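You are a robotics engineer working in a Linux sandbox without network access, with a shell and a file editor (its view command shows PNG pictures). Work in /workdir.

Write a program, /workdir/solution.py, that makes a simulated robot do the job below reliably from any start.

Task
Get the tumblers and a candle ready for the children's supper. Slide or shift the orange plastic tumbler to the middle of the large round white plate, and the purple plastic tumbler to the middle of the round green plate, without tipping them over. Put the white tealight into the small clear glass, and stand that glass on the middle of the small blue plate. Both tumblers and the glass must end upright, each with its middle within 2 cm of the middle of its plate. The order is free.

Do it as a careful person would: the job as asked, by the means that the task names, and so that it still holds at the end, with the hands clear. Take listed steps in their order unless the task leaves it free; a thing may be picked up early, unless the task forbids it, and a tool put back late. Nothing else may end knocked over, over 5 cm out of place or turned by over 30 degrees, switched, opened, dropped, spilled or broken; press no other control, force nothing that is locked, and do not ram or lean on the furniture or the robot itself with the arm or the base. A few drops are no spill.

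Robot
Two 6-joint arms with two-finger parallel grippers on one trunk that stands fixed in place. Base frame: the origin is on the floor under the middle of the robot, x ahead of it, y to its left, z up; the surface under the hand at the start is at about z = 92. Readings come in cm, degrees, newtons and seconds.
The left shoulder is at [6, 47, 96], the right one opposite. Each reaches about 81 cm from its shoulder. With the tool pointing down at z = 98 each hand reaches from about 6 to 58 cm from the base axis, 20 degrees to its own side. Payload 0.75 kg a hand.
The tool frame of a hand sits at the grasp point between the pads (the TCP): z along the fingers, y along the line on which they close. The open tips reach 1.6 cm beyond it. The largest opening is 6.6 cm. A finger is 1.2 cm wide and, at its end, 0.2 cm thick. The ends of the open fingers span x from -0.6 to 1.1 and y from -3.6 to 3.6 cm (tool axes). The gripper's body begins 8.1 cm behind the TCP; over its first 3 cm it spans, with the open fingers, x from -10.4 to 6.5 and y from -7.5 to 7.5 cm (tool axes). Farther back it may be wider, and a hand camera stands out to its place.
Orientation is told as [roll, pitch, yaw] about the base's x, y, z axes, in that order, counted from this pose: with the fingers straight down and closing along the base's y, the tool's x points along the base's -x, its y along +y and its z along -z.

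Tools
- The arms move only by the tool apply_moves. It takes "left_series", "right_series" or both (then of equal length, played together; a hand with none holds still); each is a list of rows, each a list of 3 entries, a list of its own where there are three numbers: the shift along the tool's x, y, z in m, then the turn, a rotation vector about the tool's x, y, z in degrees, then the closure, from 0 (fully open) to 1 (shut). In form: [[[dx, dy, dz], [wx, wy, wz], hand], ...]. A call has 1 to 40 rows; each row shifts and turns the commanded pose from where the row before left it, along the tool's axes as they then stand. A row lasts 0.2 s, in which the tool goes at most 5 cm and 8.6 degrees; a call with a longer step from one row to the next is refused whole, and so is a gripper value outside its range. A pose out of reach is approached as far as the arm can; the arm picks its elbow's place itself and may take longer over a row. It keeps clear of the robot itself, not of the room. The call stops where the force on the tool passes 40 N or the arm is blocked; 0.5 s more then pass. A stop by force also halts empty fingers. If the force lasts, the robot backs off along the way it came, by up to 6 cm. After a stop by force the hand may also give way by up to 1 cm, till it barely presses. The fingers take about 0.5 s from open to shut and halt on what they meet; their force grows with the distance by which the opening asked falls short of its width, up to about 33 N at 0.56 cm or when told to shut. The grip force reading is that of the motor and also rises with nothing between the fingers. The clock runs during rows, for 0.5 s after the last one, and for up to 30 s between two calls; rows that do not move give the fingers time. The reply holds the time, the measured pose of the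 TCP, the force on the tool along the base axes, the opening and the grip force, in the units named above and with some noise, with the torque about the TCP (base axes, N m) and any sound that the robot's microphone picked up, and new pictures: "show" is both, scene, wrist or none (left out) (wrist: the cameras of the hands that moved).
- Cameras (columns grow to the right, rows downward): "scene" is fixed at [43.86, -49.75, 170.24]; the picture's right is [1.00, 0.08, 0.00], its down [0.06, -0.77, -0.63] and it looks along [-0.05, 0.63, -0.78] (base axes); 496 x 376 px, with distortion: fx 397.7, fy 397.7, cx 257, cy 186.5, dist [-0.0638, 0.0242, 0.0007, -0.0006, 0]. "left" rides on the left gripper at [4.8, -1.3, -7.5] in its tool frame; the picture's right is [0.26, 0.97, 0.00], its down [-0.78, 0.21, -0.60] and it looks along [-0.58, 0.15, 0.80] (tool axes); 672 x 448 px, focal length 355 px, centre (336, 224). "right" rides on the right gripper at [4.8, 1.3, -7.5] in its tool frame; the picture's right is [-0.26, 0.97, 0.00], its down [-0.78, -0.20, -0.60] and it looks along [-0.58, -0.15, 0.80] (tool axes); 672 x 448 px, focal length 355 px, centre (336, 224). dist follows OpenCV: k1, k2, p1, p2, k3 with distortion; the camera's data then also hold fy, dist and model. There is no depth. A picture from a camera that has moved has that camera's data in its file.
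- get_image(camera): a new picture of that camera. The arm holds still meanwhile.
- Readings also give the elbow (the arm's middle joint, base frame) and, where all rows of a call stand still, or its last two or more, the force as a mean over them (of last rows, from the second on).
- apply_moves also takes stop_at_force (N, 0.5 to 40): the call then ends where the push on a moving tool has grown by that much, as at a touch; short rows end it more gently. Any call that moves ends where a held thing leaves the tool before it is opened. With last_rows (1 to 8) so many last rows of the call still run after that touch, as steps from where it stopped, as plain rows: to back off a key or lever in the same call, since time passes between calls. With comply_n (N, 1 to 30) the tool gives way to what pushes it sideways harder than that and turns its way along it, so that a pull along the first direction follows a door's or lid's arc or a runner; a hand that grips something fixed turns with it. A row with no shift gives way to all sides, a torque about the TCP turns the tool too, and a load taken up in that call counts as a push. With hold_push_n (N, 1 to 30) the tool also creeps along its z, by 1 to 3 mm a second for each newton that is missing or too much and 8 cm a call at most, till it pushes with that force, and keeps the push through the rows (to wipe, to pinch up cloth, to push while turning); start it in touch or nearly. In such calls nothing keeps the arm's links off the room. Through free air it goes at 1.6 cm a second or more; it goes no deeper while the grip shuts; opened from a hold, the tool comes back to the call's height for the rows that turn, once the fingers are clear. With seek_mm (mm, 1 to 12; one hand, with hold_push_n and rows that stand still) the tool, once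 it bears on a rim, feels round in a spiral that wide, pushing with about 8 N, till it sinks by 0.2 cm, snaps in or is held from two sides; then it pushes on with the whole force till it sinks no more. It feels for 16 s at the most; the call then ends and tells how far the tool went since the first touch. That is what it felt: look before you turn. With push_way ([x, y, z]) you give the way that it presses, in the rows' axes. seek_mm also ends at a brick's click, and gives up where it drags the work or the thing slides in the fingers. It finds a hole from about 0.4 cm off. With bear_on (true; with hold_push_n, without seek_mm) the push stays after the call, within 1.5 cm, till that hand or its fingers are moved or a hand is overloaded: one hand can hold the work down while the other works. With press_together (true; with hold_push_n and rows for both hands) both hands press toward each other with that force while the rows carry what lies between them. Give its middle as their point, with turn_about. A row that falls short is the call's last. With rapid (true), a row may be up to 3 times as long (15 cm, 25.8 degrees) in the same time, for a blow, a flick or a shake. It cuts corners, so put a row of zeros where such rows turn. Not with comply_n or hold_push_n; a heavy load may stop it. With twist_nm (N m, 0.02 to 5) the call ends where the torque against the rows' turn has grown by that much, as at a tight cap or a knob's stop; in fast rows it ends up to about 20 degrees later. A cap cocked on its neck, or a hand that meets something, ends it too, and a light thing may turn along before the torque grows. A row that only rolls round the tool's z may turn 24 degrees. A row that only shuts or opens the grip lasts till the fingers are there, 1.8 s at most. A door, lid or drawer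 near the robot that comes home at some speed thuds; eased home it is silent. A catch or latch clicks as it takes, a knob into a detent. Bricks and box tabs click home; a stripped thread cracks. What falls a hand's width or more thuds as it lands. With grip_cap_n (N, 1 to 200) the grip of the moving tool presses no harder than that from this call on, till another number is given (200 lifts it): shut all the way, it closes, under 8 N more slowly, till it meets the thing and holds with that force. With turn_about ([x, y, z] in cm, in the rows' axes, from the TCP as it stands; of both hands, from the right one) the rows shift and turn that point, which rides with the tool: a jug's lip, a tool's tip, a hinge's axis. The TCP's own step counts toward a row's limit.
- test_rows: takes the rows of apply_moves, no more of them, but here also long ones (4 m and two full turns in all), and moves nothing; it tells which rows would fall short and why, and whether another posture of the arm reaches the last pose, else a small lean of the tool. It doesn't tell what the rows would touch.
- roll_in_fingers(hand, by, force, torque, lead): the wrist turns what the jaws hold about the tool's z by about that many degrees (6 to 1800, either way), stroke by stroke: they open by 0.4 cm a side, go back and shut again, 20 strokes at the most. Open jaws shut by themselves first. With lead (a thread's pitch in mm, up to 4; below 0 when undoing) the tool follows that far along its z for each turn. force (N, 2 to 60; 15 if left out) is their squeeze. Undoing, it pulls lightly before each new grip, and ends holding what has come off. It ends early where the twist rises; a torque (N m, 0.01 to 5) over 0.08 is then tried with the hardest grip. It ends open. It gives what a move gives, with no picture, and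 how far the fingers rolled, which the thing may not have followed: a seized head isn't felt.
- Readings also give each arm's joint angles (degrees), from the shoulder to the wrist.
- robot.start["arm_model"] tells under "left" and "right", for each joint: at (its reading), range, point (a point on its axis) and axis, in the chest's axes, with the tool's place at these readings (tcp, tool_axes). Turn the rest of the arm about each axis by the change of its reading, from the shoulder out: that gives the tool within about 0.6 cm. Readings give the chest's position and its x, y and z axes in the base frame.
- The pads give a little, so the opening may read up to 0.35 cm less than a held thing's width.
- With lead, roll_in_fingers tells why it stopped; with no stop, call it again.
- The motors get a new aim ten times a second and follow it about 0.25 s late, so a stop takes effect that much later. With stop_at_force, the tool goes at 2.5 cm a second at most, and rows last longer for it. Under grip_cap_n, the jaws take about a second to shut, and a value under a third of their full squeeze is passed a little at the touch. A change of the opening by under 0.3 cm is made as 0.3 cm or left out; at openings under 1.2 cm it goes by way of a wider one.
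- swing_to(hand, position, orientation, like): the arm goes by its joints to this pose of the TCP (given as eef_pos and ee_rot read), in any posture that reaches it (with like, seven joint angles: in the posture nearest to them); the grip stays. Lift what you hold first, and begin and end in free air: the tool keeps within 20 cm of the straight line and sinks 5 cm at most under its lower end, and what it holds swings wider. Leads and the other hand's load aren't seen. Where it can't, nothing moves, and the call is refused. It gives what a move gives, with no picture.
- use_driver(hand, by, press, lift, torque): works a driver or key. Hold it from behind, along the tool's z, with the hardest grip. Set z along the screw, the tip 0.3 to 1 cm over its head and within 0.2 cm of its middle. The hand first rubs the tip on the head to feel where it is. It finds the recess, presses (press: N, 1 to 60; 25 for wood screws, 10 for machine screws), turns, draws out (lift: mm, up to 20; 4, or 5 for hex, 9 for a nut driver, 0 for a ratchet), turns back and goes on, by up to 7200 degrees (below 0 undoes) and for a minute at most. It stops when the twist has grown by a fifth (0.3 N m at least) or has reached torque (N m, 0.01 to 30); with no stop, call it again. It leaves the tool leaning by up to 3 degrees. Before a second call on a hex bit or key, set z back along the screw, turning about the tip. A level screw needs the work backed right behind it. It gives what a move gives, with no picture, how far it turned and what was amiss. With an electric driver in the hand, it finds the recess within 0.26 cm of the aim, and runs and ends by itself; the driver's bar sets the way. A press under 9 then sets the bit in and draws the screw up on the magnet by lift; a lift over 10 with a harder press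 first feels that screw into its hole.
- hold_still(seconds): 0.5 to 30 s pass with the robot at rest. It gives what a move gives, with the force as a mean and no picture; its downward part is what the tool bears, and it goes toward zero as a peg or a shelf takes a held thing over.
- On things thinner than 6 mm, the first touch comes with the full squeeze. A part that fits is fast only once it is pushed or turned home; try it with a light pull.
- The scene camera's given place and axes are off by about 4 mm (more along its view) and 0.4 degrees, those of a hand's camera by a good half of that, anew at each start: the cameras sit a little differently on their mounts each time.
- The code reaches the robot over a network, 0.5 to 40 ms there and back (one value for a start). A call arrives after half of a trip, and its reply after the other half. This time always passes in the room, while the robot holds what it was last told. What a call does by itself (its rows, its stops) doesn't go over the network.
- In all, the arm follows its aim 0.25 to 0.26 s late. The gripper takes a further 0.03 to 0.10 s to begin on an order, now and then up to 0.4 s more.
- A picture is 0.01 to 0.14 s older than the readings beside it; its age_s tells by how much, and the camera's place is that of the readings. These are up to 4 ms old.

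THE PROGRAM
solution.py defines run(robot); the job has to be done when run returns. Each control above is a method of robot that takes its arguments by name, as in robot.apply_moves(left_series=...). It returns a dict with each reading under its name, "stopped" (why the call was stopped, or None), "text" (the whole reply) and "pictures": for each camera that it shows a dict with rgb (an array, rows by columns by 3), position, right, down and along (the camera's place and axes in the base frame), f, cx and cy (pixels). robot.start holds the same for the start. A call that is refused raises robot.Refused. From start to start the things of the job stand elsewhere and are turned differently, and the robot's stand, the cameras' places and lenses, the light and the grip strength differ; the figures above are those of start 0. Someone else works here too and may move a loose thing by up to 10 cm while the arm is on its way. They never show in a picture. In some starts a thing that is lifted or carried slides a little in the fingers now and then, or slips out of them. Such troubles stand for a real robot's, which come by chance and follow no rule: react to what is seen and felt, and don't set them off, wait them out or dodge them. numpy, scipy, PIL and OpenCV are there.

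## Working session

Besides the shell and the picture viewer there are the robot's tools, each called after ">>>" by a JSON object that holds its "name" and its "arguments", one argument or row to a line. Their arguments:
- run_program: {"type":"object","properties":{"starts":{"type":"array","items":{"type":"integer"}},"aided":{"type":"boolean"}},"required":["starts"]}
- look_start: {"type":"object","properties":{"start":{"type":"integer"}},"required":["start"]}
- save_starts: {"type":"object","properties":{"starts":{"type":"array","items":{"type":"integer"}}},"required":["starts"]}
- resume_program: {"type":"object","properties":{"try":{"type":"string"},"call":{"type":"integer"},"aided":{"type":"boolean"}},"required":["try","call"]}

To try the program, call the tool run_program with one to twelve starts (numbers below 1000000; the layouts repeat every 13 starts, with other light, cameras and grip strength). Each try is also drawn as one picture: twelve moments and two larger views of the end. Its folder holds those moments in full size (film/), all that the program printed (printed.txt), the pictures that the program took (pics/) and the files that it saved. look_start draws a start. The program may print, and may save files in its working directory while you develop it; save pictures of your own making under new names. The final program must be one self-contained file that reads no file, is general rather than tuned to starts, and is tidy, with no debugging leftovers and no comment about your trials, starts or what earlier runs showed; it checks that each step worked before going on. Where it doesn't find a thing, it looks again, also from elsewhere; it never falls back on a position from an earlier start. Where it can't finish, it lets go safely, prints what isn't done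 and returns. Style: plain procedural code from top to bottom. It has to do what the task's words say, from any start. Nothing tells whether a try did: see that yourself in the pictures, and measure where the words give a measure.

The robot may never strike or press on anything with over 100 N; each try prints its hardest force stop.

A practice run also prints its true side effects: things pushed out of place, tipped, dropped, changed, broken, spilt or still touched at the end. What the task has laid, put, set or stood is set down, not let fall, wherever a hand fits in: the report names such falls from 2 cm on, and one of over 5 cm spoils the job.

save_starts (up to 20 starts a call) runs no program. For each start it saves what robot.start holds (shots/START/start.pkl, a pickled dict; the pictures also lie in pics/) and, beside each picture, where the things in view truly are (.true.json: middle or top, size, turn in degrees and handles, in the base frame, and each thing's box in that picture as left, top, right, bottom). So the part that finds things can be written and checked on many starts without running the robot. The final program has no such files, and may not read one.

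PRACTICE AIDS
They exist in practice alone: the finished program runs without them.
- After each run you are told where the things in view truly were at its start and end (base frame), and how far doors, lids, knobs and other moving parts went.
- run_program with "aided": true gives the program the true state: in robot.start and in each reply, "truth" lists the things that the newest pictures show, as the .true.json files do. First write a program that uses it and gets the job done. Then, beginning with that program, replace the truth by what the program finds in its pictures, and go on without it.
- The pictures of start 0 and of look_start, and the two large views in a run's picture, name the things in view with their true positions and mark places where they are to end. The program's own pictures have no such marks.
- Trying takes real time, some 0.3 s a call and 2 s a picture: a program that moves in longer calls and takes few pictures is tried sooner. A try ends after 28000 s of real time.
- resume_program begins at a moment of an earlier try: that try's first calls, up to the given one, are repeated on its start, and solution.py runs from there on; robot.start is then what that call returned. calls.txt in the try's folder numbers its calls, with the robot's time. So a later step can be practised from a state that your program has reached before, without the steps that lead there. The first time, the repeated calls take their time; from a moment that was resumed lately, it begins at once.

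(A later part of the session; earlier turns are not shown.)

>>> {"name": "run_program", "arguments": {
  "starts": [43,44,45,46,47,48]
}}

```text
start 43: the program ran to its end; ended at 167 s after 94 calls; force stops 0; side effects: none; picture: runs/023_start43/film.png
truly, at the start (base frame, cm): orange beaker middle [42.0, 25.8, 96.8], turned -90.0 degrees; plate5 top [42.0, 30.3, 92.5], turned -90.0 degrees; purple beaker middle [42.0, -10.4, 96.8], turned -90.0 degrees; tealight middle [38.1, 15.4, 92.7], turned 5.0 degrees; juice glass middle [29.9, 8.3, 96.0], turned 168.0 degrees; side plate4 top [65.0, 10.2, 92.5], turned 6.0 degrees; dinner plate middle [42.0, 30.3, 93.1], turned -90.0 degrees; thermostat minus button middle [29.5, -70.7, 95.2], slid to -0.0 (shut 0.0, open 0.2); room thermostat middle [28.6, -73.2, 96.8], turned -152.0 degrees; black filling valve middle [44.0, -73.4, 97.0], turned to 0.0 degrees (shut 0.0, open 90.0); gas hob front left knob middle [35.5, 46.5, 94.0], turned to 0.0 degrees (shut 0.0, open 160.0); blue filling valve middle [55.0, -75.4, 113.0], turned to 0.0 degrees (shut 0.0, open 90.0); gas hob back left knob middle [47.2, 46.5, 94.0], turned to 0.0 degrees (shut 0.0, open 160.0); green plate middle [42.0, -13.7, 93.1], turned -90.0 degrees; blue beaker middle [64.0, 28.3, 96.3], turned -90.0 degrees
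truly, at the end (base frame, cm): orange beaker middle [42.2, 30.4, 96.8], turned -80.0 degrees; plate5 top [42.0, 30.3, 92.5], turned -90.0 degrees; purple beaker middle [42.3, -13.7, 96.8], turned -89.0 degrees; dirty plate top [42.0, -13.7, 92.5], turned -90.0 degrees; tealight middle [65.1, 10.1, 94.1], turned 24.0 degrees; juice glass middle [65.3, 10.2, 96.5], turned -172.0 degrees; side plate4 top [65.0, 10.2, 92.5], turned 6.0 degrees; gas hob front left knob middle [35.5, 46.5, 94.0], turned to 0.0 degrees (shut 0.0, open 160.0); gas hob back left knob middle [47.2, 46.5, 94.0], turned to 0.0 degrees (shut 0.0, open 160.0); room thermostat middle [28.6, -73.2, 96.8], turned -152.0 degrees; dinner plate middle [42.0, 30.3, 93.1], turned -90.0 degrees; black filling valve middle [44.0, -73.4, 97.0], turned to 0.0 degrees (shut 0.0, open 90.0); blue filling valve middle [55.0, -75.4, 113.0], turned to 0.0 degrees (shut 0.0, open 90.0); gas hob back right knob middle [58.8, 46.5, 94.0], turned to 0.0 degrees (shut 0.0, open 160.0)
truly, parts that move: thermostat minus button slides from 0 (shut) to 2 (open) mm: -0 at the start, -0 to -0 on the way, -0 at the end; black filling valve turns from 0 (shut) to 90 (open) degrees: 0 at the start, 0 to 0 on the way, 0 at the end; gas hob front left knob turns from 0 (shut) to 160 (open) degrees: 0 at the start, 0 to 0 on the way, 0 at the end; blue filling valve turns from 0 (shut) to 90 (open) degrees: 0 at the start, 0 to 0 on the way, 0 at the end; gas hob back left knob turns from 0 (shut) to 160 (open) degrees: 0 at the start, 0 to 0 on the way, 0 at the end; gas hob back right knob turns from 0 (shut) to 160 (open) degrees: 0 at the start, 0 to 0 on the way, 0 at the end; gas hob front right knob turns from 0 (shut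) to 160 (open) degrees: 0 at the start, 0 to 0 on the way, 0 at the end; left middle socket switch turns from -7 (shut) to 7 (open) degrees: -7 at the start, -7 to -7 on the way, -7 at the end

start 44: the program ran to its end; ended at 197 s after 121 calls; force stops 0; side effects: none; picture: runs/023_start44/film.png
truly, at the start (base frame, cm): orange beaker middle [42.0, 28.3, 96.8], turned -90.0 degrees; plate5 top [42.0, 32.8, 92.5], turned -90.0 degrees; purple beaker middle [42.0, -7.9, 96.8], turned -90.0 degrees; dirty plate top [42.0, -11.2, 92.5], turned -90.0 degrees; tealight middle [27.1, 8.2, 92.7], turned 72.0 degrees; juice glass middle [44.4, 13.2, 96.0], turned -101.0 degrees; side plate4 top [66.1, 14.5, 92.5], turned 8.0 degrees; dinner plate middle [42.0, 32.8, 93.1], turned -90.0 degrees; thermostat minus button middle [29.5, -70.7, 95.2], slid to -0.0 (shut 0.0, open 0.2); room thermostat middle [28.6, -73.2, 96.8], turned -152.0 degrees; thermostat plus button middle [26.0, -72.6, 95.2], slid to -0.0 (shut 0.0, open 0.2); gas hob front left knob middle [35.5, 46.5, 94.0], turned to 0.0 degrees (shut 0.0, open 160.0); gas hob back left knob middle [47.2, 46.5, 94.0], turned to 0.0 degrees (shut 0.0, open 160.0); blue beaker middle [64.0, 30.8, 96.3], turned -90.0 degrees; green plate middle [42.0, -11.2, 93.1], turned -90.0 degrees
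truly, at the end (base frame, cm): orange beaker middle [42.4, 32.8, 96.8], turned -94.0 degrees; plate5 top [42.0, 32.8, 92.5], turned -90.0 degrees; purple beaker middle [42.0, -10.9, 96.8], turned -89.0 degrees; tealight middle [66.4, 14.2, 94.1], turned 81.0 degrees; juice glass middle [66.4, 14.2, 96.5], turned -92.0 degrees; side plate4 top [66.1, 14.5, 92.5], turned 8.0 degrees; gas hob front left knob middle [35.5, 46.5, 94.0], turned to 0.0 degrees (shut 0.0, open 160.0); gas hob back left knob middle [47.2, 46.5, 94.0], turned to 0.0 degrees (shut 0.0, open 160.0); room thermostat middle [28.6, -73.2, 96.8], turned -152.0 degrees; dinner plate middle [42.0, 32.8, 93.1], turned -90.0 degrees; black filling valve middle [44.0, -73.4, 97.0], turned to 0.0 degrees (shut 0.0, open 90.0); gas hob back right knob middle [58.8, 46.5, 94.0], turned to 0.0 degrees (shut 0.0, open 160.0)
truly, parts that move: thermostat minus button slides from 0 (shut) to 2 (open) mm: -0 at the start, -0 to -0 on the way, -0 at the end; thermostat plus button slides from 0 (shut) to 2 (open) mm: -0 at the start, -0 to -0 on the way, -0 at the end; gas hob front left knob turns from 0 (shut) to 160 (open) degrees: 0 at the start, 0 to 0 on the way, 0 at the end; gas hob back left knob turns from 0 (shut) to 160 (open) degrees: 0 at the start, 0 to 0 on the way, 0 at the end; oven temperature dial turns from 0 (shut) to 250 (open) degrees: 0 at the start, 0 to 0 on the way, 0 at the end; gas hob back right knob turns from 0 (shut) to 160 (open) degrees: 0 at the start, 0 to 0 on the way, 0 at the end; black filling valve turns from 0 (shut) to 90 (open) degrees: 0 at the start, 0 to 0 on the way, 0 at the end

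start 45: the program ran to its end; ended at 186 s after 109 calls; force stops 0; side effects: none; picture: runs/023_start45/film.png
truly, at the start (base frame, cm): orange beaker middle [42.0, 22.2, 96.8], turned -90.0 degrees; plate5 top [42.0, 26.7, 92.5], turned -90.0 degrees; purple beaker middle [42.0, -14.0, 96.8], turned -90.0 degrees; dirty plate top [42.0, -17.3, 92.5], turned -90.0 degrees; tealight middle [28.4, 7.6, 92.7], turned 105.0 degrees; juice glass middle [28.3, -0.5, 96.0], turned 144.0 degrees; side plate4 top [57.4, 3.5, 92.5], turned 93.0 degrees; dinner plate middle [42.0, 26.7, 93.1], turned -90.0 degrees; thermostat minus button middle [29.5, -75.7, 95.2], slid to -0.0 (shut 0.0, open 0.2); room thermostat middle [28.6, -78.2, 96.8], turned -152.0 degrees; gas hob front left knob middle [35.5, 41.5, 94.0], turned to 0.0 degrees (shut 0.0, open 160.0); green plate middle [42.0, -17.3, 93.1], turned -90.0 degrees; washing machine program dial middle [26.4, 3.4, 78.5], turned to 0.0 degrees (shut 0.0, open 315.0); side plate middle [57.4, 3.5, 93.1], turned 93.0 degrees; gas hob back left knob middle [47.2, 41.5, 94.0], turned to 0.0 degrees (shut 0.0, open 160.0); washing machine soap drawer middle [33.5, 21.6, 77.1], slid to 0.0 (shut 0.0, open 18.0)
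truly, at the end (base frame, cm): orange beaker middle [42.3, 26.7, 96.8], turned -91.0 degrees; plate5 top [42.0, 26.7, 92.5], turned -90.0 degrees; purple beaker middle [42.3, -17.3, 96.8], turned -93.0 degrees; dirty plate top [42.0, -17.3, 92.5], turned -90.0 degrees; tealight middle [57.5, 3.4, 94.1], turned 103.0 degrees; juice glass middle [57.6, 3.5, 96.5], turned 143.0 degrees; side plate4 top [57.4, 3.5, 92.5], turned 93.0 degrees; gas hob front left knob middle [35.5, 41.5, 94.0], turned to 0.0 degrees (shut 0.0, open 160.0); gas hob back left knob middle [47.2, 41.5, 94.0], turned to 0.0 degrees (shut 0.0, open 160.0); dinner plate middle [42.0, 26.7, 93.1], turned -90.0 degrees; room thermostat middle [28.6, -78.2, 96.8], turned -152.0 degrees; oven temperature dial middle [21.8, 49.0, 81.2], turned to 0.0 degrees (shut 0.0, open 250.0); gas hob back right knob middle [58.8, 41.5, 94.0], turned to 0.0 degrees (shut 0.0, open 160.0); black filling valve middle [44.0, -78.4, 97.0], turned to 0.0 degrees (shut 0.0, open 90.0); green plate middle [42.0, -17.3, 93.1], turned -90.0 degrees
truly, parts that move: thermostat minus button slides from 0 (shut) to 2 (open) mm: -0 at the start, -0 to -0 on the way, -0 at the end; gas hob front left knob turns from 0 (shut) to 160 (open) degrees: 0 at the start, 0 to 0 on the way, 0 at the end; washing machine program dial turns from 0 (shut) to 315 (open) degrees: 0 at the start, 0 to 0 on the way, 0 at the end; gas hob back left knob turns from 0 (shut) to 160 (open) degrees: 0 at the start, 0 to 0 on the way, 0 at the end; washing machine soap drawer slides from 0 (shut) to 180 (open) mm: 0 at the start, 0 to 0 on the way, 0 at the end; gas hob back right knob turns from 0 (shut) to 160 (open) degrees: 0 at the start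, 0 to 0 on the way, 0 at the end; gas hob front right knob turns from 0 (shut) to 160 (open) degrees: 0 at the start, 0 to 0 on the way, 0 at the end; oven temperature dial turns from 0 (shut) to 250 (open) degrees: 0 at the start, 0 to 0 on the way, 0 at the end

start 46: the program ran to its end; ended at 145 s after 85 calls; force stops 0; side effects: none; picture: runs/023_start46/film.png
truly, at the start (base frame, cm): orange beaker middle [42.0, -1.6, 96.8], turned -90.0 degrees; plate5 top [42.0, 2.9, 92.5], turned -90.0 degrees; purple beaker middle [42.0, -37.8, 96.8], turned -90.0 degrees; dirty plate top [42.0, -41.1, 92.5], turned -90.0 degrees; tealight middle [29.3, -15.3, 92.7], turned -72.0 degrees; juice glass middle [43.9, -23.5, 96.0], turned 3.0 degrees; side plate4 top [57.7, -20.3, 92.5], turned 178.0 degrees; gas hob front left knob middle [35.5, 36.5, 94.0], turned to 0.0 degrees (shut 0.0, open 160.0); green plate middle [42.0, -41.1, 93.1], turned -90.0 degrees; gas hob back left knob middle [47.2, 36.5, 94.0], turned to 0.0 degrees (shut 0.0, open 160.0); oven temperature dial middle [21.8, 44.0, 81.2], turned to 0.0 degrees (shut 0.0, open 250.0); gas hob back right knob middle [58.8, 36.5, 94.0], turned to 0.0 degrees (shut 0.0, open 160.0); side plate middle [57.7, -20.3, 93.1], turned 178.0 degrees; washing machine start button middle [27.1, -27.1, 76.7], slid to -0.0 (shut 0.0, open 0.2); washing machine power button middle [27.1, -22.1, 76.7], slid to -0.0 (shut 0.0, open 0.2)
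truly, at the end (base frame, cm): orange beaker middle [42.0, 3.2, 96.8], turned -90.0 degrees; plate5 top [42.0, 2.9, 92.5], turned -90.0 degrees; purple beaker middle [42.2, -41.3, 96.8], turned -89.0 degrees; dirty plate top [42.0, -41.1, 92.5], turned -90.0 degrees; juice glass middle [57.9, -20.1, 96.5], turned 3.0 degrees; side plate4 top [57.7, -20.3, 92.5], turned 178.0 degrees; gas hob front left knob middle [35.5, 36.5, 94.0], turned to 0.0 degrees (shut 0.0, open 160.0); green plate middle [42.0, -41.1, 93.1], turned -90.0 degrees; gas hob back left knob middle [47.2, 36.5, 94.0], turned to 0.0 degrees (shut 0.0, open 160.0); oven temperature dial middle [21.8, 44.0, 81.2], turned to 0.0 degrees (shut 0.0, open 250.0); gas hob back right knob middle [58.8, 36.5, 94.0], turned to 0.0 degrees (shut 0.0, open 160.0)
truly, parts that move: gas hob front left knob turns from 0 (shut) to 160 (open) degrees: 0 at the start, 0 to 0 on the way, 0 at the end; gas hob back left knob turns from 0 (shut) to 160 (open) degrees: 0 at the start, 0 to 0 on the way, 0 at the end; oven temperature dial turns from 0 (shut) to 250 (open) degrees: 0 at the start, 0 to 0 on the way, 0 at the end; gas hob back right knob turns from 0 (shut) to 160 (open) degrees: 0 at the start, 0 to 0 on the way, 0 at the end; washing machine start button slides from 0 (shut) to 2 (open) mm: -0 at the start, -0 to -0 on the way, -0 at the end; washing machine power button slides from 0 (shut) to 2 (open) mm: -0 at the start, -0 to -0 on the way, -0 at the end; washing machine program dial turns from 0 (shut) to 315 (open) degrees: 0 at the start, 0 to 0 on the way, 0 at the end; washing machine soap drawer slides from 0 (shut) to 180 (open) mm: 0 at the start, 0 to 0 on the way, 0 at the end

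start 47: the program ran to its end; ended at 181 s after 107 calls; force stops 0; side effects: none; picture: runs/023_start47/film.png
truly, at the start (base frame, cm): orange beaker middle [38.7, -2.5, 96.8], turned -90.0 degrees; plate5 top [38.7, 2.0, 92.5], turned -90.0 degrees; purple beaker middle [38.7, -38.7, 96.8], turned -90.0 degrees; tealight middle [27.3, -22.4, 92.7], turned -137.0 degrees; juice glass middle [39.4, -24.9, 96.0], turned -71.0 degrees; side plate4 top [55.6, -21.7, 92.5], turned -92.0 degrees; green plate middle [38.7, -42.0, 93.1], turned -90.0 degrees; gas hob front left knob middle [35.5, 26.5, 94.0], turned to 0.0 degrees (shut 0.0, open 160.0); side plate middle [55.6, -21.7, 93.1], turned -92.0 degrees; dinner plate middle [38.7, 2.0, 93.1], turned -90.0 degrees
truly, at the end (base frame, cm): orange beaker middle [38.7, 2.2, 96.8], turned -90.0 degrees; plate5 top [38.7, 1.9, 92.5], turned -90.0 degrees; purple beaker middle [39.0, -42.0, 96.8], turned -89.0 degrees; dirty plate top [38.7, -42.0, 92.5], turned -90.0 degrees; juice glass middle [55.7, -21.8, 96.5], turned -71.0 degrees; side plate4 top [55.6, -21.7, 92.5], turned -92.0 degrees; green plate middle [38.7, -42.0, 93.1], turned -90.0 degrees; gas hob front left knob middle [35.5, 26.5, 94.0], turned to 0.0 degrees (shut 0.0, open 160.0); gas hob back left knob middle [47.2, 26.5, 94.0], turned to 0.0 degrees (shut 0.0, open 160.0); oven temperature dial middle [21.8, 34.0, 81.2], turned to 0.0 degrees (shut 0.0, open 250.0); gas hob back right knob middle [58.8, 26.5, 94.0], turned to 0.0 degrees (shut 0.0, open 160.0)
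truly, parts that move: gas hob front left knob turns from 0 (shut) to 160 (open) degrees: 0 at the start, 0 to 0 on the way, 0 at the end; gas hob front right knob turns from 0 (shut) to 160 (open) degrees: 0 at the start, 0 to 0 on the way, 0 at the end; gas hob back left knob turns from 0 (shut) to 160 (open) degrees: 0 at the start, 0 to 0 on the way, 0 at the end; gas hob back right knob turns from 0 (shut) to 160 (open) degrees: 0 at the start, 0 to 0 on the way, 0 at the end; right middle socket switch turns from -7 (shut) to 7 (open) degrees: -7 at the start, -7 to -7 on the way, -7 at the end; left middle socket switch turns from -7 (shut) to 7 (open) degrees: -7 at the start, -7 to -7 on the way, -7 at the end; washer dryer wall switch turns from -7 (shut) to 7 (open) degrees: 7 at the start, 7 to 7 on the way, 7 at the end; oven temperature dial turns from 0 (shut) to 250 (open) degrees: 0 at the start, 0 to 0 on the way, 0 at the end

start 48: the program ran to its end; ended at 164 s after 95 calls; force stops 0; side effects: none; picture: runs/023_start48/film.png
truly, at the start (base frame, cm): orange beaker middle [42.0, -0.7, 96.8], turned -90.0 degrees; plate5 top [42.0, 3.8, 92.5], turned -90.0 degrees; purple beaker middle [42.0, -36.9, 96.8], turned -90.0 degrees; tealight middle [34.6, -15.9, 92.7], turned 125.0 degrees; juice glass middle [39.3, -24.0, 96.0], turned -35.0 degrees; side plate4 top [57.4, -18.5, 92.5], turned -4.0 degrees; gas hob front left knob middle [35.5, 41.5, 94.0], turned to 0.0 degrees (shut 0.0, open 160.0); gas hob back left knob middle [47.2, 41.5, 94.0], turned to 0.0 degrees (shut 0.0, open 160.0); green plate middle [42.0, -40.2, 93.1], turned -90.0 degrees; gas hob back right knob middle [58.8, 41.5, 94.0],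 turned to 0.0 degrees (shut 0.0, open 160.0); side plate middle [57.4, -18.5, 93.1], turned -4.0 degrees; dinner plate middle [42.0, 3.8, 93.1], turned -90.0 degrees
truly, at the end (base frame, cm): orange beaker middle [42.2, 4.1, 96.8], turned -90.0 degrees; purple beaker middle [42.2, -40.6, 96.8], turned -90.0 degrees; dirty plate top [42.0, -40.2, 92.5], turned -90.0 degrees; juice glass middle [57.7, -18.6, 96.5], turned -34.0 degrees; side plate4 top [57.4, -18.5, 92.5], turned -4.0 degrees; gas hob front left knob middle [35.5, 41.5, 94.0], turned to 0.0 degrees (shut 0.0, open 160.0); green plate middle [42.0, -40.2, 93.1], turned -90.0 degrees; gas hob back left knob middle [47.2, 41.5, 94.0], turned to 0.0 degrees (shut 0.0, open 160.0); room thermostat middle [28.6, -78.2, 96.8], turned -152.0 degrees; gas hob back right knob middle [58.8, 41.5, 94.0], turned to 0.0 degrees (shut 0.0, open 160.0); black filling valve middle [44.0, -78.4, 97.0], turned to 0.0 degrees (shut 0.0, open 90.0); blue filling valve middle [55.0, -80.4, 113.0], turned to 0.0 degrees (shut 0.0, open 90.0)
truly, parts that move: gas hob front left knob turns from 0 (shut) to 160 (open) degrees: 0 at the start, 0 to 0 on the way, 0 at the end; gas hob back left knob turns from 0 (shut) to 160 (open) degrees: 0 at the start, 0 to 0 on the way, 0 at the end; gas hob back right knob turns from 0 (shut) to 160 (open) degrees: 0 at the start, 0 to 0 on the way, 0 at the end; black filling valve turns from 0 (shut) to 90 (open) degrees: 0 at the start, 0 to 0 on the way, 0 at the end; blue filling valve turns from 0 (shut) to 90 (open) degrees: 0 at the start, 0 to 0 on the way, 0 at the end
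```

```bash
cd /workdir/dev; cat ends.py; for r in ../runs/023*; do echo $r $(wc -c < $r/printed.txt); done; rm -f m.png; python ends.py 023
```

```text
import sys,os
from tools import *
ims=[]
for run in sorted(sum([glob.glob('/workdir/runs/'+a+'*') for a in sys.argv[1:]],[])):
    fs=sorted(glob.glob(run+'/pics/*.png'));h=[f for f in fs if 'scene' not in f][-1];s=[f for f in fs if 'scene' in f][-1]
    a=cv2.resize(cv2.imread(h)[...,::-1].copy(),(336,224),interpolation=cv2.INTER_AREA);b=cv2.imread(s)[...,::-1]
    b=cv2.resize(b[120:376,40:424].copy(),(336,224),interpolation=cv2.INTER_AREA)
    im=np.hstack([a,b]);cv2.putText(im,os.path.basename(run),(5,215),0,.6,(0,255,255),2);ims.append(im)
mosaic(ims,2)
../runs/023_start43 0
../runs/023_start44 0
../runs/023_start45 0
../runs/023_start46 0
../runs/023_start47 0
../runs/023_start48 0
```

View /workdir/dev/m.png

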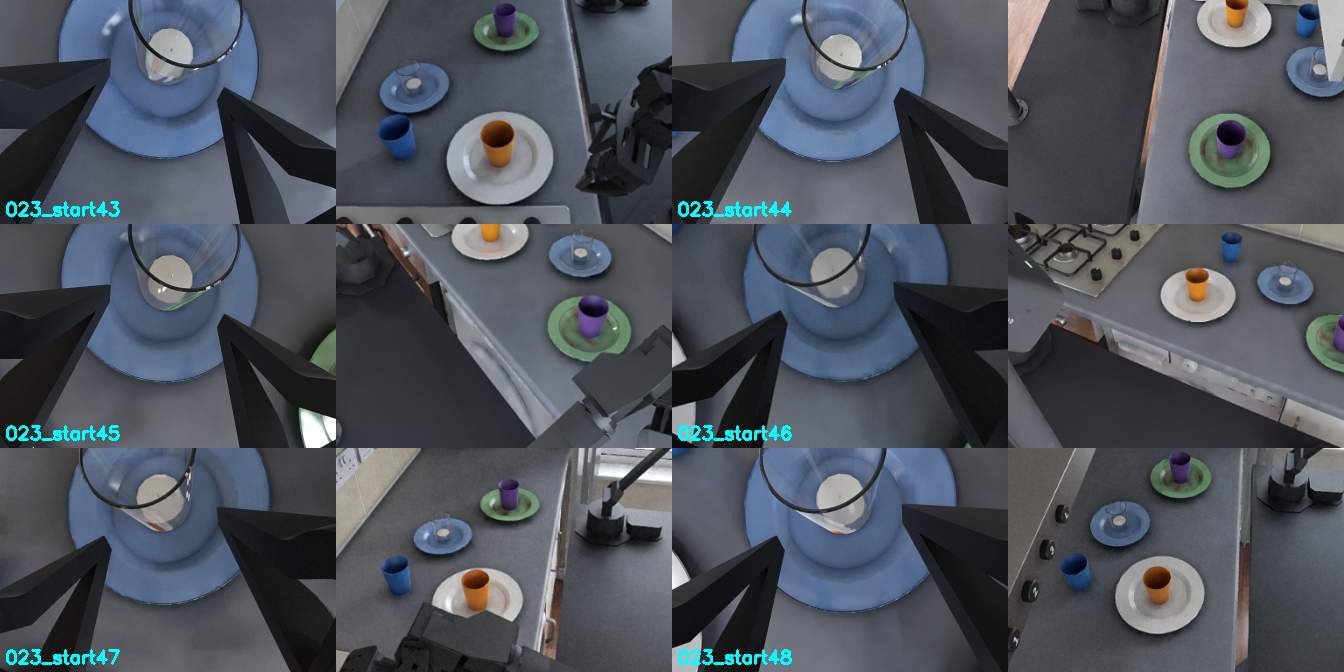

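>>> {"name": "run_program", "arguments": {
  "starts": [49,50,51,52,53,54,55]
}}

```text
start 49: the program ran to its end; ended at 186 s after 98 calls; force stops 0; side effects: none; picture: runs/024_start49/film.png
truly, at the start (base frame, cm): orange beaker middle [42.0, 7.9, 96.8], turned -90.0 degrees; plate5 top [42.0, 12.4, 92.5], turned -90.0 degrees; purple beaker middle [42.0, -28.3, 96.8], turned -90.0 degrees; tealight middle [33.2, -10.5, 92.7], turned -37.0 degrees; juice glass middle [42.5, -15.8, 96.0], turned 156.0 degrees; side plate4 top [67.8, -5.8, 92.5], turned 171.0 degrees; gas hob front left knob middle [35.5, 46.5, 94.0], turned to 0.0 degrees (shut 0.0, open 160.0); gas hob back left knob middle [47.2, 46.5, 94.0], turned to 0.0 degrees (shut 0.0, open 160.0); green plate middle [42.0, -31.6, 93.1], turned -90.0 degrees; gas hob back right knob middle [58.8, 46.5, 94.0], turned to 0.0 degrees (shut 0.0, open 160.0); dinner plate middle [42.0, 12.4, 93.1], turned -90.0 degrees
truly, at the end (base frame, cm): orange beaker middle [42.1, 12.1, 96.8], turned -74.0 degrees; purple beaker middle [42.2, -32.0, 96.8], turned -91.0 degrees; dirty plate top [42.0, -31.6, 92.5], turned -90.0 degrees; juice glass middle [67.6, -6.2, 96.5], turned 156.0 degrees; side plate4 top [67.8, -5.8, 92.5], turned 171.0 degrees; room thermostat middle [28.6, -73.2, 96.8], turned -152.0 degrees; thermostat plus button middle [26.0, -72.6, 95.2], slid to -0.0 (shut 0.0, open 0.2); green plate middle [42.0, -31.6, 93.1], turned -90.0 degrees; black filling valve middle [44.0, -73.4, 97.0], turned to 0.0 degrees (shut 0.0, open 90.0); blue filling valve middle [55.0, -75.4, 113.0], turned to 0.0 degrees (shut 0.0, open 90.0)
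truly, parts that move: gas hob front left knob turns from 0 (shut) to 160 (open) degrees: 0 at the start, 0 to 0 on the way, 0 at the end; gas hob back left knob turns from 0 (shut) to 160 (open) degrees: 0 at the start, 0 to 0 on the way, 0 at the end; gas hob back right knob turns from 0 (shut) to 160 (open) degrees: 0 at the start, 0 to 0 on the way, 0 at the end; thermostat plus button slides from 0 (shut) to 2 (open) mm: -0 at the start, -0 to -0 on the way, -0 at the end; blue filling valve turns from 0 (shut) to 90 (open) degrees: 0 at the start, 0 to 0 on the way, 0 at the end; black filling valve turns from 0 (shut) to 90 (open) degrees: 0 at the start, 0 to 0 on the way, 0 at the end

start 50: the program ran to its end; ended at 176 s after 101 calls; force stops 0; side effects: none; picture: runs/024_start50/film.png
truly, at the start (base frame, cm): orange beaker middle [47.0, 1.7, 96.8], turned -90.0 degrees; plate5 top [47.0, 6.2, 92.5], turned -90.0 degrees; purple beaker middle [47.0, -34.5, 96.8], turned -90.0 degrees; dirty plate top [47.0, -37.8, 92.5], turned -90.0 degrees; tealight middle [34.4, -15.2, 92.7], turned 13.0 degrees; juice glass middle [41.3, -17.5, 96.0], turned -91.0 degrees; side plate4 top [61.0, -15.8, 92.5], turned -90.0 degrees; gas hob front left knob middle [40.5, 41.5, 94.0], turned to 0.0 degrees (shut 0.0, open 160.0); green plate middle [47.0, -37.8, 93.1], turned -90.0 degrees; gas hob back left knob middle [52.2, 41.5, 94.0], turned to 0.0 degrees (shut 0.0, open 160.0); gas hob back right knob middle [63.8, 41.5, 94.0], turned to 0.0 degrees (shut 0.0, open 160.0); side plate middle [61.0, -15.8, 93.1], turned -90.0 degrees
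truly, at the end (base frame, cm): orange beaker middle [47.2, 6.2, 96.8], turned -90.0 degrees; purple beaker middle [47.3, -38.0, 96.8], turned -90.0 degrees; dirty plate top [47.0, -37.8, 92.5], turned -90.0 degrees; tealight middle [61.3, -15.4, 94.1], turned 12.0 degrees; juice glass middle [61.4, -15.8, 96.5], turned -90.0 degrees; gas hob front left knob middle [40.5, 41.5, 94.0], turned to 0.0 degrees (shut 0.0, open 160.0); gas hob back left knob middle [52.2, 41.5, 94.0], turned to 0.0 degrees (shut 0.0, open 160.0); green plate middle [47.0, -37.8, 93.1], turned -90.0 degrees; gas hob back right knob middle [63.8, 41.5, 94.0], turned to 0.0 degrees (shut 0.0, open 160.0)
truly, parts that move: gas hob front left knob turns from 0 (shut) to 160 (open) degrees: 0 at the start, 0 to 0 on the way, 0 at the end; gas hob back left knob turns from 0 (shut) to 160 (open) degrees: 0 at the start, 0 to 0 on the way, 0 at the end; gas hob back right knob turns from 0 (shut) to 160 (open) degrees: 0 at the start, 0 to 0 on the way, 0 at the end; black filling valve turns from 0 (shut) to 90 (open) degrees: 0 at the start, 0 to 0 on the way, 0 at the end; washer dryer wall switch turns from -7 (shut) to 7 (open) degrees: 7 at the start, 7 to 7 on the way, 7 at the end; left boiler end socket switch turns from -7 (shut) to 7 (open) degrees: -7 at the start, -7 to -7 on the way, -7 at the end

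start 51: the program ran to its end; ended at 141 s after 77 calls; force stops 0; side effects: none; picture: runs/024_start51/film.png
truly, at the start (base frame, cm): orange beaker middle [41.9, 2.5, 96.8], turned -90.0 degrees; plate5 top [41.9, 7.0, 92.5], turned -90.0 degrees; purple beaker middle [41.9, -33.7, 96.8], turned -90.0 degrees; dirty plate top [41.9, -37.0, 92.5], turned -90.0 degrees; tealight middle [33.9, -8.8, 92.7], turned 25.0 degrees; juice glass middle [32.3, -16.5, 96.0], turned -177.0 degrees; side plate4 top [66.5, -17.2, 92.5], turned -163.0 degrees; gas hob front left knob middle [40.5, 31.5, 94.0], turned to 0.0 degrees (shut 0.0, open 160.0); green plate middle [41.9, -37.0, 93.1], turned -90.0 degrees; gas hob back left knob middle [52.2, 31.5, 94.0], turned to 0.0 degrees (shut 0.0, open 160.0); dinner plate middle [41.9, 7.0, 93.1], turned -90.0 degrees; gas hob back right knob middle [63.8, 31.5, 94.0], turned to 0.0 degrees (shut 0.0, open 160.0)
truly, at the end (base frame, cm): orange beaker middle [42.1, 7.2, 96.8], turned -90.0 degrees; plate5 top [41.9, 7.0, 92.5], turned -90.0 degrees; purple beaker middle [41.8, -36.8, 96.8], turned -90.0 degrees; dirty plate top [41.9, -37.0, 92.5], turned -90.0 degrees; tealight middle [66.5, -17.2, 94.1], turned 26.0 degrees; juice glass middle [66.8, -17.1, 96.5], turned -175.0 degrees; side plate4 top [66.5, -17.2, 92.5], turned -163.0 degrees; gas hob front left knob middle [40.5, 31.5, 94.0], turned to 0.0 degrees (shut 0.0, open 160.0); green plate middle [41.9, -37.0, 93.1], turned -90.0 degrees; gas hob back left knob middle [52.2, 31.5, 94.0], turned to 0.0 degrees (shut 0.0, open 160.0); gas hob back right knob middle [63.8, 31.5, 94.0], turned to 0.0 degrees (shut 0.0, open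 160.0); oven mode dial middle [26.8, 72.0, 81.2], turned to 0.0 degrees (shut 0.0, open 240.0)
truly, parts that move: gas hob front left knob turns from 0 (shut) to 160 (open) degrees: 0 at the start, 0 to 0 on the way, 0 at the end; gas hob back left knob turns from 0 (shut) to 160 (open) degrees: 0 at the start, 0 to 0 on the way, 0 at the end; gas hob back right knob turns from 0 (shut) to 160 (open) degrees: 0 at the start, 0 to 0 on the way, 0 at the end; oven mode dial turns from 0 (shut) to 240 (open) degrees: 0 at the start, 0 to 0 on the way, 0 at the end; gas hob front right knob turns from 0 (shut) to 160 (open) degrees: 0 at the start, 0 to 0 on the way, 0 at the end; oven temperature dial turns from 0 (shut) to 250 (open) degrees: 0 at the start, 0 to 0 on the way, 0 at the end

start 52: the program ran to its end; ended at 215 s after 116 calls; force stops 0; side effects: none; picture: runs/024_start52/film.png
truly, at the start (base frame, cm): orange beaker middle [43.9, 22.5, 96.8], turned -90.0 degrees; plate5 top [43.9, 27.0, 92.5], turned -90.0 degrees; purple beaker middle [43.9, -13.7, 96.8], turned -90.0 degrees; dirty plate top [43.9, -17.0, 92.5], turned -90.0 degrees; tealight middle [41.4, 9.6, 92.7], turned 168.0 degrees; juice glass middle [42.0, -2.2, 96.0], turned -76.0 degrees; side plate4 top [65.2, 3.1, 92.5], turned -86.0 degrees; thermostat minus button middle [34.5, -65.7, 95.2], slid to -0.0 (shut 0.0, open 0.2); room thermostat middle [33.6, -68.2, 96.8], turned -152.0 degrees; thermostat plus button middle [31.0, -67.6, 95.2], slid to -0.0 (shut 0.0, open 0.2); dinner plate middle [43.9, 27.0, 93.1], turned -90.0 degrees; black filling valve middle [49.0, -68.4, 97.0], turned to 0.0 degrees (shut 0.0, open 90.0); green plate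 middle [43.9, -17.0, 93.1], turned -90.0 degrees; gas hob front left knob middle [40.5, 51.5, 94.0], turned to 0.0 degrees (shut 0.0, open 160.0); blue beaker middle [65.9, 25.0, 96.3], turned -90.0 degrees
truly, at the end (base frame, cm): orange beaker middle [44.2, 26.8, 96.8], turned -83.0 degrees; plate5 top [43.9, 27.0, 92.5], turned -90.0 degrees; purple beaker middle [44.1, -17.1, 96.8], turned -92.0 degrees; tealight middle [65.2, 3.1, 94.1], turned 178.0 degrees; juice glass middle [65.3, 2.9, 96.5], turned -65.0 degrees; room thermostat middle [33.6, -68.2, 96.8], turned -152.0 degrees; black filling valve middle [49.0, -68.4, 97.0], turned to 0.0 degrees (shut 0.0, open 90.0); dinner plate middle [43.9, 27.0, 93.1], turned -90.0 degrees; green plate middle [43.9, -17.0, 93.1], turned -90.0 degrees
truly, parts that move: thermostat minus button slides from 0 (shut) to 2 (open) mm: -0 at the start, -0 to -0 on the way, -0 at the end; thermostat plus button slides from 0 (shut) to 2 (open) mm: -0 at the start, -0 to -0 on the way, -0 at the end; black filling valve turns from 0 (shut) to 90 (open) degrees: 0 at the start, 0 to 0 on the way, 0 at the end; gas hob front left knob turns from 0 (shut) to 160 (open) degrees: 0 at the start, 0 to 0 on the way, 0 at the end; gas hob back left knob turns from 0 (shut) to 160 (open) degrees: 0 at the start, 0 to 0 on the way, 0 at the end; oven temperature dial turns from 0 (shut) to 250 (open) degrees: 0 at the start, 0 to 0 on the way, 0 at the end

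start 53: the program ran to its end; ended at 170 s after 100 calls; force stops 0; side effects: none; picture: runs/024_start53/film.png
truly, at the start (base frame, cm): orange beaker middle [42.0, -0.3, 96.8], turned -90.0 degrees; plate5 top [42.0, 4.2, 92.5], turned -90.0 degrees; purple beaker middle [42.0, -36.5, 96.8], turned -90.0 degrees; tealight middle [39.6, -11.9, 92.7], turned -14.0 degrees; juice glass middle [30.2, -22.1, 96.0], turned 80.0 degrees; side plate4 top [66.6, -24.1, 92.5], turned -148.0 degrees; gas hob front left knob middle [35.5, 41.5, 94.0], turned to 0.0 degrees (shut 0.0, open 160.0); gas hob back left knob middle [47.2, 41.5, 94.0], turned to 0.0 degrees (shut 0.0, open 160.0); green plate middle [42.0, -39.8, 93.1], turned -90.0 degrees; gas hob back right knob middle [58.8, 41.5, 94.0], turned to 0.0 degrees (shut 0.0, open 160.0)
truly, at the end (base frame, cm): orange beaker middle [42.4, 4.1, 96.8], turned -91.0 degrees; purple beaker middle [42.3, -40.0, 96.8], turned -90.0 degrees; dirty plate top [42.0, -39.8, 92.5], turned -90.0 degrees; juice glass middle [66.9, -24.1, 96.5], turned 61.0 degrees; side plate4 top [66.6, -24.1, 92.5], turned -148.0 degrees; gas hob front left knob middle [35.5, 41.5, 94.0], turned to 0.0 degrees (shut 0.0, open 160.0); gas hob back left knob middle [47.2, 41.5, 94.0], turned to 0.0 degrees (shut 0.0, open 160.0); green plate middle [42.0, -39.8, 93.1], turned -90.0 degrees; room thermostat middle [28.6, -78.2, 96.8], turned -152.0 degrees; gas hob back right knob middle [58.8, 41.5, 94.0], turned to 0.0 degrees (shut 0.0, open 160.0); black filling valve middle [44.0, -78.4, 97.0], turned to 0.0 degrees (shut 0.0, open 90.0); blue filling valve middle [55.0, -80.4, 113.0], turned to 0.0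 degrees (shut 0.0, open 90.0)
truly, parts that move: gas hob front left knob turns from 0 (shut) to 160 (open) degrees: 0 at the start, 0 to 0 on the way, 0 at the end; gas hob back left knob turns from 0 (shut) to 160 (open) degrees: 0 at the start, 0 to 0 on the way, 0 at the end; gas hob back right knob turns from 0 (shut) to 160 (open) degrees: 0 at the start, 0 to 0 on the way, 0 at the end; black filling valve turns from 0 (shut) to 90 (open) degrees: 0 at the start, 0 to 0 on the way, 0 at the end; blue filling valve turns from 0 (shut) to 90 (open) degrees: 0 at the start, 0 to 0 on the way, 0 at the end

start 54: the program ran to its end; ended at 227 s after 113 calls; force stops 2, the hardest at 40 N; side effects: none; picture: runs/024_start54/film.png
truly, at the start (base frame, cm): orange beaker middle [42.0, 17.3, 96.8], turned -90.0 degrees; plate5 top [42.0, 21.8, 92.5], turned -90.0 degrees; purple beaker middle [42.0, -18.9, 96.8], turned -90.0 degrees; dirty plate top [42.0, -22.2, 92.5], turned -90.0 degrees; tealight middle [27.9, -5.0, 92.7], turned -108.0 degrees; juice glass middle [45.7, 4.4, 96.0], turned 108.0 degrees; side plate4 top [68.9, -5.3, 92.5], turned -80.0 degrees; thermostat minus button middle [29.5, -65.7, 95.2], slid to -0.0 (shut 0.0, open 0.2); room thermostat middle [28.6, -68.2, 96.8], turned -152.0 degrees; thermostat plus button middle [26.0, -67.6, 95.2], slid to -0.0 (shut 0.0, open 0.2); dinner plate middle [42.0, 21.8, 93.1], turned -90.0 degrees; green plate middle [42.0, -22.2, 93.1], turned -90.0 degrees; blue beaker middle [64.0, 19.8, 96.3], turned -90.0 degrees
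truly, at the end (base frame, cm): orange beaker middle [42.1, 21.8, 96.8], turned -84.0 degrees; plate5 top [42.0, 21.8, 92.5], turned -90.0 degrees; purple beaker middle [42.3, -22.3, 96.8], turned -89.0 degrees; tealight middle [68.1, -6.2, 94.1], turned -128.0 degrees; juice glass middle [68.1, -5.9, 96.5], turned 89.0 degrees; side plate4 top [68.9, -5.3, 92.5], turned -80.0 degrees; gas hob front left knob middle [35.5, 51.5, 94.0], turned to 0.0 degrees (shut 0.0, open 160.0); room thermostat middle [28.6, -68.2, 96.8], turned -152.0 degrees; gas hob back left knob middle [47.2, 51.5, 94.0], turned to 0.0 degrees (shut 0.0, open 160.0); green plate middle [42.0, -22.2, 93.1], turned -90.0 degrees; oven temperature dial middle [21.8, 59.0, 81.2], turned to 0.0 degrees (shut 0.0, open 250.0); dinner plate middle [42.0, 21.8, 93.1], turned -90.0 degrees; gas hob back right knob middle [58.8, 51.5, 94.0], turned to 0.0 degrees (shut 0.0, open 160.0); washing machine soap drawer middle [33.5, 31.6, 77.1], slid to 0.0 (shut 0.0, open 18.0)
truly, parts that move: thermostat minus button slides from 0 (shut) to 2 (open) mm: -0 at the start, -0 to -0 on the way, -0 at the end; thermostat plus button slides from 0 (shut) to 2 (open) mm: -0 at the start, -0 to -0 on the way, -0 at the end; gas hob front left knob turns from 0 (shut) to 160 (open) degrees: 0 at the start, 0 to 0 on the way, 0 at the end; gas hob back right knob turns from 0 (shut) to 160 (open) degrees: 0 at the start, 0 to 0 on the way, 0 at the end; oven temperature dial turns from 0 (shut) to 250 (open) degrees: 0 at the start, 0 to 0 on the way, 0 at the end; washing machine soap drawer slides from 0 (shut) to 180 (open) mm: 0 at the start, 0 to 0 on the way, 0 at the end; gas hob back left knob turns from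 0 (shut) to 160 (open) degrees: 0 at the start, 0 to 0 on the way, 0 at the end; washer dryer wall switch turns from -7 (shut) to 7 (open) degrees: 7 at the start, 7 to 7 on the way, 7 at the end

start 55: the program ran to its end; ended at 191 s after 108 calls; force stops 2, the hardest at 40 N; side effects: none; picture: runs/024_start55/film.png
truly, at the start (base frame, cm): orange beaker middle [42.0, 10.2, 96.8], turned -90.0 degrees; purple beaker middle [42.0, -26.0, 96.8], turned -90.0 degrees; dirty plate top [42.0, -29.3, 92.5], turned -90.0 degrees; tealight middle [29.9, -12.9, 92.7], turned 6.0 degrees; juice glass middle [45.5, -12.4, 96.0], turned -38.0 degrees; side plate4 top [65.9, -6.9, 92.5], turned -14.0 degrees; gas hob front left knob middle [35.5, 46.5, 94.0], turned to 0.0 degrees (shut 0.0, open 160.0); gas hob back left knob middle [47.2, 46.5, 94.0], turned to 0.0 degrees (shut 0.0, open 160.0); green plate middle [42.0, -29.3, 93.1], turned -90.0 degrees; gas hob back right knob middle [58.8, 46.5, 94.0], turned to 0.0 degrees (shut 0.0, open 160.0); dinner plate middle [42.0, 14.7, 93.1], turned -90.0 degrees
truly, at the end (base frame, cm): orange beaker middle [42.1, 14.4, 96.8], turned -85.0 degrees; plate5 top [42.0, 14.7, 92.5], turned -90.0 degrees; purple beaker middle [42.3, -29.3, 96.8], turned -91.0 degrees; dirty plate top [42.0, -29.3, 92.5], turned -90.0 degrees; juice glass middle [66.1, -7.0, 96.5], turned -36.0 degrees; side plate4 top [65.9, -6.9, 92.5], turned -14.0 degrees; room thermostat middle [28.6, -73.2, 96.8], turned -152.0 degrees; green plate middle [42.0, -29.3, 93.1], turned -90.0 degrees; black filling valve middle [44.0, -73.4, 97.0], turned to 0.0 degrees (shut 0.0, open 90.0); blue filling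 valve middle [55.0, -75.4, 113.0], turned to 0.0 degrees (shut 0.0, open 90.0)
truly, parts that move: gas hob front left knob turns from 0 (shut) to 160 (open) degrees: 0 at the start, 0 to 0 on the way, 0 at the end; gas hob back left knob turns from 0 (shut) to 160 (open) degrees: 0 at the start, 0 to 0 on the way, 0 at the end; gas hob back right knob turns from 0 (shut) to 160 (open) degrees: 0 at the start, 0 to 0 on the way, 0 at the end; black filling valve turns from 0 (shut) to 90 (open) degrees: 0 at the start, 0 to 0 on the way, 0 at the end; blue filling valve turns from 0 (shut) to 90 (open) degrees: 0 at the start, 0 to 0 on the way, 0 at the end; right middle socket switch turns from -7 (shut) to 7 (open) degrees: -7 at the start, -7 to -7 on the way, -7 at the end; left middle socket switch turns from -7 (shut) to 7 (open) degrees: -7 at the start, -7 to -7 on the way, -7 at the end; washer dryer wall switch turns from -7 (shut) to 7 (open) degrees: 7 at the start, 7 to 7 on the way, 7 at the end
```

```bash
cd /workdir/dev; md5sum ../solution.py sol.py; for r in ../runs/024*; do echo $r $(wc -c < $r/printed.txt); done; rm -f m.png; python ends.py 024; ls ../runs/024_start54; head -5 ../runs/024_start54/calls.txt | cut -c1-300; grep -n -i "stop\|thud" ../runs/02[34]*/calls.txt | cut -c1-260 | head -20
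```

```text
429a4ed97c75bd7e5864dd5c84e8ca58  ../solution.py
429a4ed97c75bd7e5864dd5c84e8ca58  sol.py
../runs/024_start49 0
../runs/024_start50 0
../runs/024_start51 0
../runs/024_start52 0
../runs/024_start53 0
../runs/024_start54 0
../runs/024_start55 0
calls.txt
film
film.png
pics
printed.txt
solution.py
1 3.2 s swing_to
2 3.9 s swing_to
3 7.8 s apply_moves
4 7.8 s get_image
5 13.4 s apply_moves
```

View /workdir/dev/m.png

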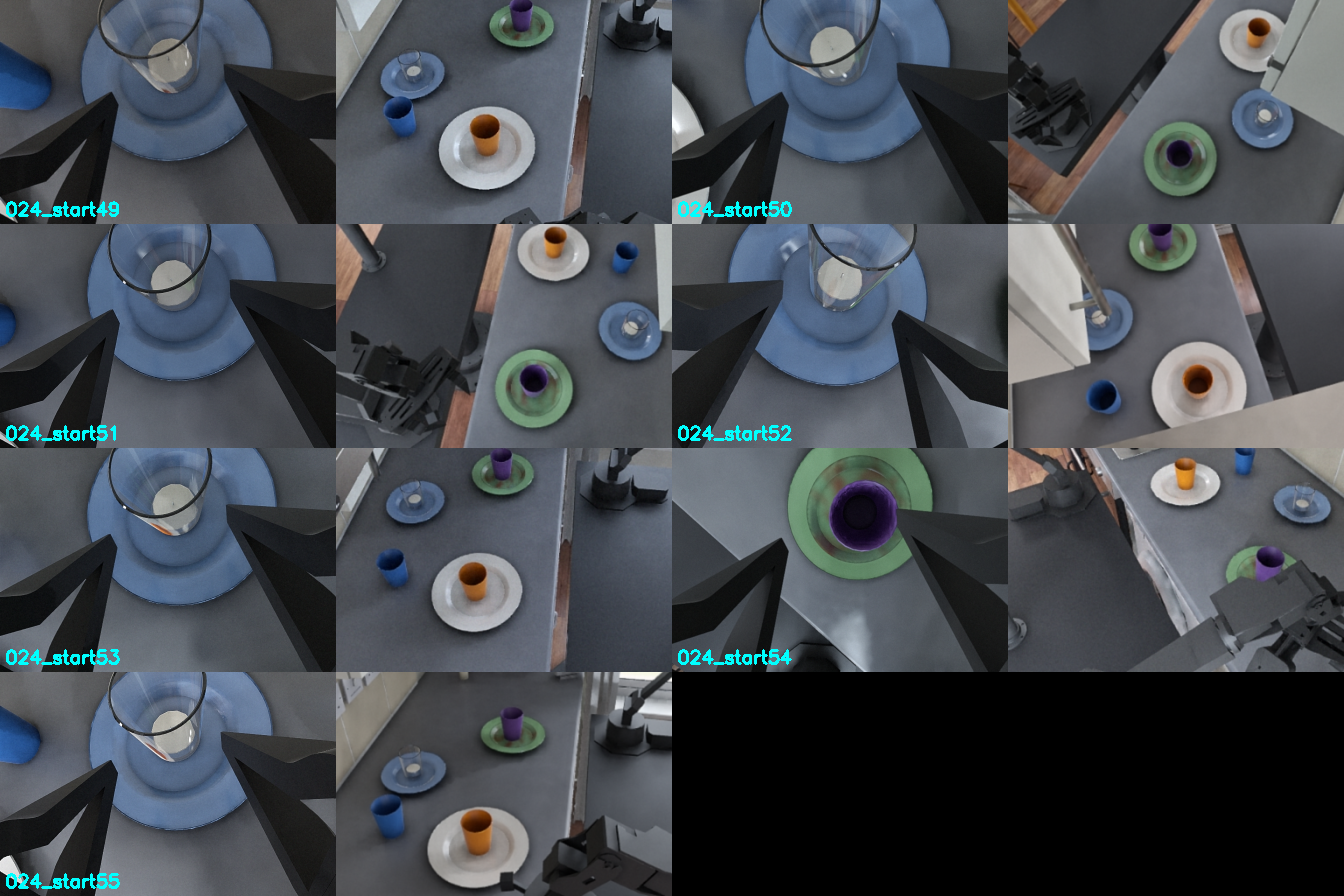

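```bash
cd /workdir/dev; cat pics.py; for s in 54 55; do echo == $s; ls ../runs/024_start$s/pics/*.png | xargs -n1 basename | tr '\n' ' '; echo; tail -45 ../runs/024_start$s/calls.txt | tr '\n' ';'; echo; done
```

```text
import sys
from tools import *
run=sorted(glob.glob('/workdir/runs/'+sys.argv[1]+'*'))[0];a,b=map(int,sys.argv[2:4]);ims=[]
for f in sorted(glob.glob(run+'/pics/*.png')):
    n=int(f.split('/')[-1].split('_')[0])
    if a<=n<=b:
        im=cv2.resize(cv2.imread(f)[...,::-1].copy(),(672,448));cv2.putText(im,f.split('/')[-1],(5,25),0,.9,(0,255,255),2);ims.append(im)
mosaic(ims,3 if len(ims)<=9 else 4)
== 54
000_left.png 000_right.png 000_scene.png 005_scene.png 008_right.png 013_left.png 015_left.png 018_left.png 021_left.png 023_left.png 029_left.png 030_scene.png 035_left.png 040_right.png 042_right.png 045_right.png 047_right.png 055_right.png 056_scene.png 061_right.png 067_left.png 069_left.png 072_left.png 074_left.png 076_left.png 086_left.png 097_left.png 101_right.png 103_right.png 106_right.png 108_right.png 120_right.png 130_right.png 133_scene.png 135_right.png 138_scene.png 140_right.png 
69 134.5 s apply_moves;70 135.4 s apply_moves;71 136.6 s apply_moves;72 139.2 s apply_moves;73 140.3 s apply_moves;74 141.4 s apply_moves;75 142.7 s apply_moves;76 143.4 s apply_moves;77 154.6 s apply_moves;78 159.3 s apply_moves;79 160.0 s apply_moves;80 162.5 s apply_moves;81 163.2 s apply_moves;82 165.6 s apply_moves;83 166.3 s apply_moves;84 168.6 s apply_moves;85 169.3 s apply_moves;86 171.9 s apply_moves;87 173.8 s apply_moves;88 175.4 s apply_moves;89 176.5 s apply_moves;90 178.4 s apply_moves;91 180.2 s apply_moves;92 181.9 s apply_moves;93 184.0 s apply_moves;94 185.4 s apply_moves;95 186.1 s apply_moves;96 188.9 s apply_moves;97 189.8 s apply_moves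;98 190.9 s apply_moves;99 192.1 s apply_moves;100 193.4 s apply_moves;101 194.5 s apply_moves;102 195.7 s apply_moves;103 199.0 s apply_moves;104 199.7 s apply_moves;105 206.4 s apply_moves;106 206.4 s get_image;107 212.2 s apply_moves;108 213.0 s apply_moves;109 218.5 s apply_moves;110 218.5 s get_image;111 222.6 s apply_moves;112 223.3 s apply_moves;113 226.9 s apply_moves;
== 55
000_left.png 000_right.png 000_scene.png 005_scene.png 008_right.png 010_right.png 016_left.png 018_left.png 021_left.png 023_left.png 029_left.png 038_left.png 039_scene.png 045_left.png 049_right.png 052_right.png 054_right.png 057_right.png 064_right.png 065_scene.png 070_right.png 074_right.png 076_right.png 079_right.png 081_right.png 090_right.png 098_right.png 102_right.png 104_right.png 106_right.png 109_right.png 119_right.png 131_right.png 133_scene.png 
64 115.7 s apply_moves;65 118.0 s apply_moves;66 120.3 s apply_moves;67 122.8 s apply_moves;68 124.8 s apply_moves;69 126.5 s apply_moves;70 127.8 s apply_moves;71 128.5 s apply_moves;72 130.3 s apply_moves;73 131.0 s apply_moves;74 132.9 s apply_moves;75 134.0 s apply_moves;76 135.3 s apply_moves;77 136.9 s apply_moves;78 137.6 s apply_moves;79 146.9 s apply_moves;80 148.0 s apply_moves;81 148.7 s apply_moves;82 150.9 s apply_moves;83 151.6 s apply_moves;84 153.5 s apply_moves;85 154.2 s apply_moves;86 156.1 s apply_moves;87 156.8 s apply_moves;88 158.7 s apply_moves;89 160.6 s apply_moves;90 162.0 s apply_moves;91 162.9 s apply_moves;92 164.8 s apply_moves;93 166.6 s apply_moves;94 168.3 s apply_moves;95 169.6 s apply_moves;96 170.3 s apply_moves;97 172.3 s apply_moves;98 175.2 s apply_moves;99 176.3 s apply_moves;100 177.7 s apply_moves;101 178.6 s apply_moves;102 180.6 s apply_moves;103 181.7 s apply_moves;104 183.6 s apply_moves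;105 184.8 s apply_moves;106 185.5 s apply_moves;107 191.2 s apply_moves;108 191.2 s get_image;
```

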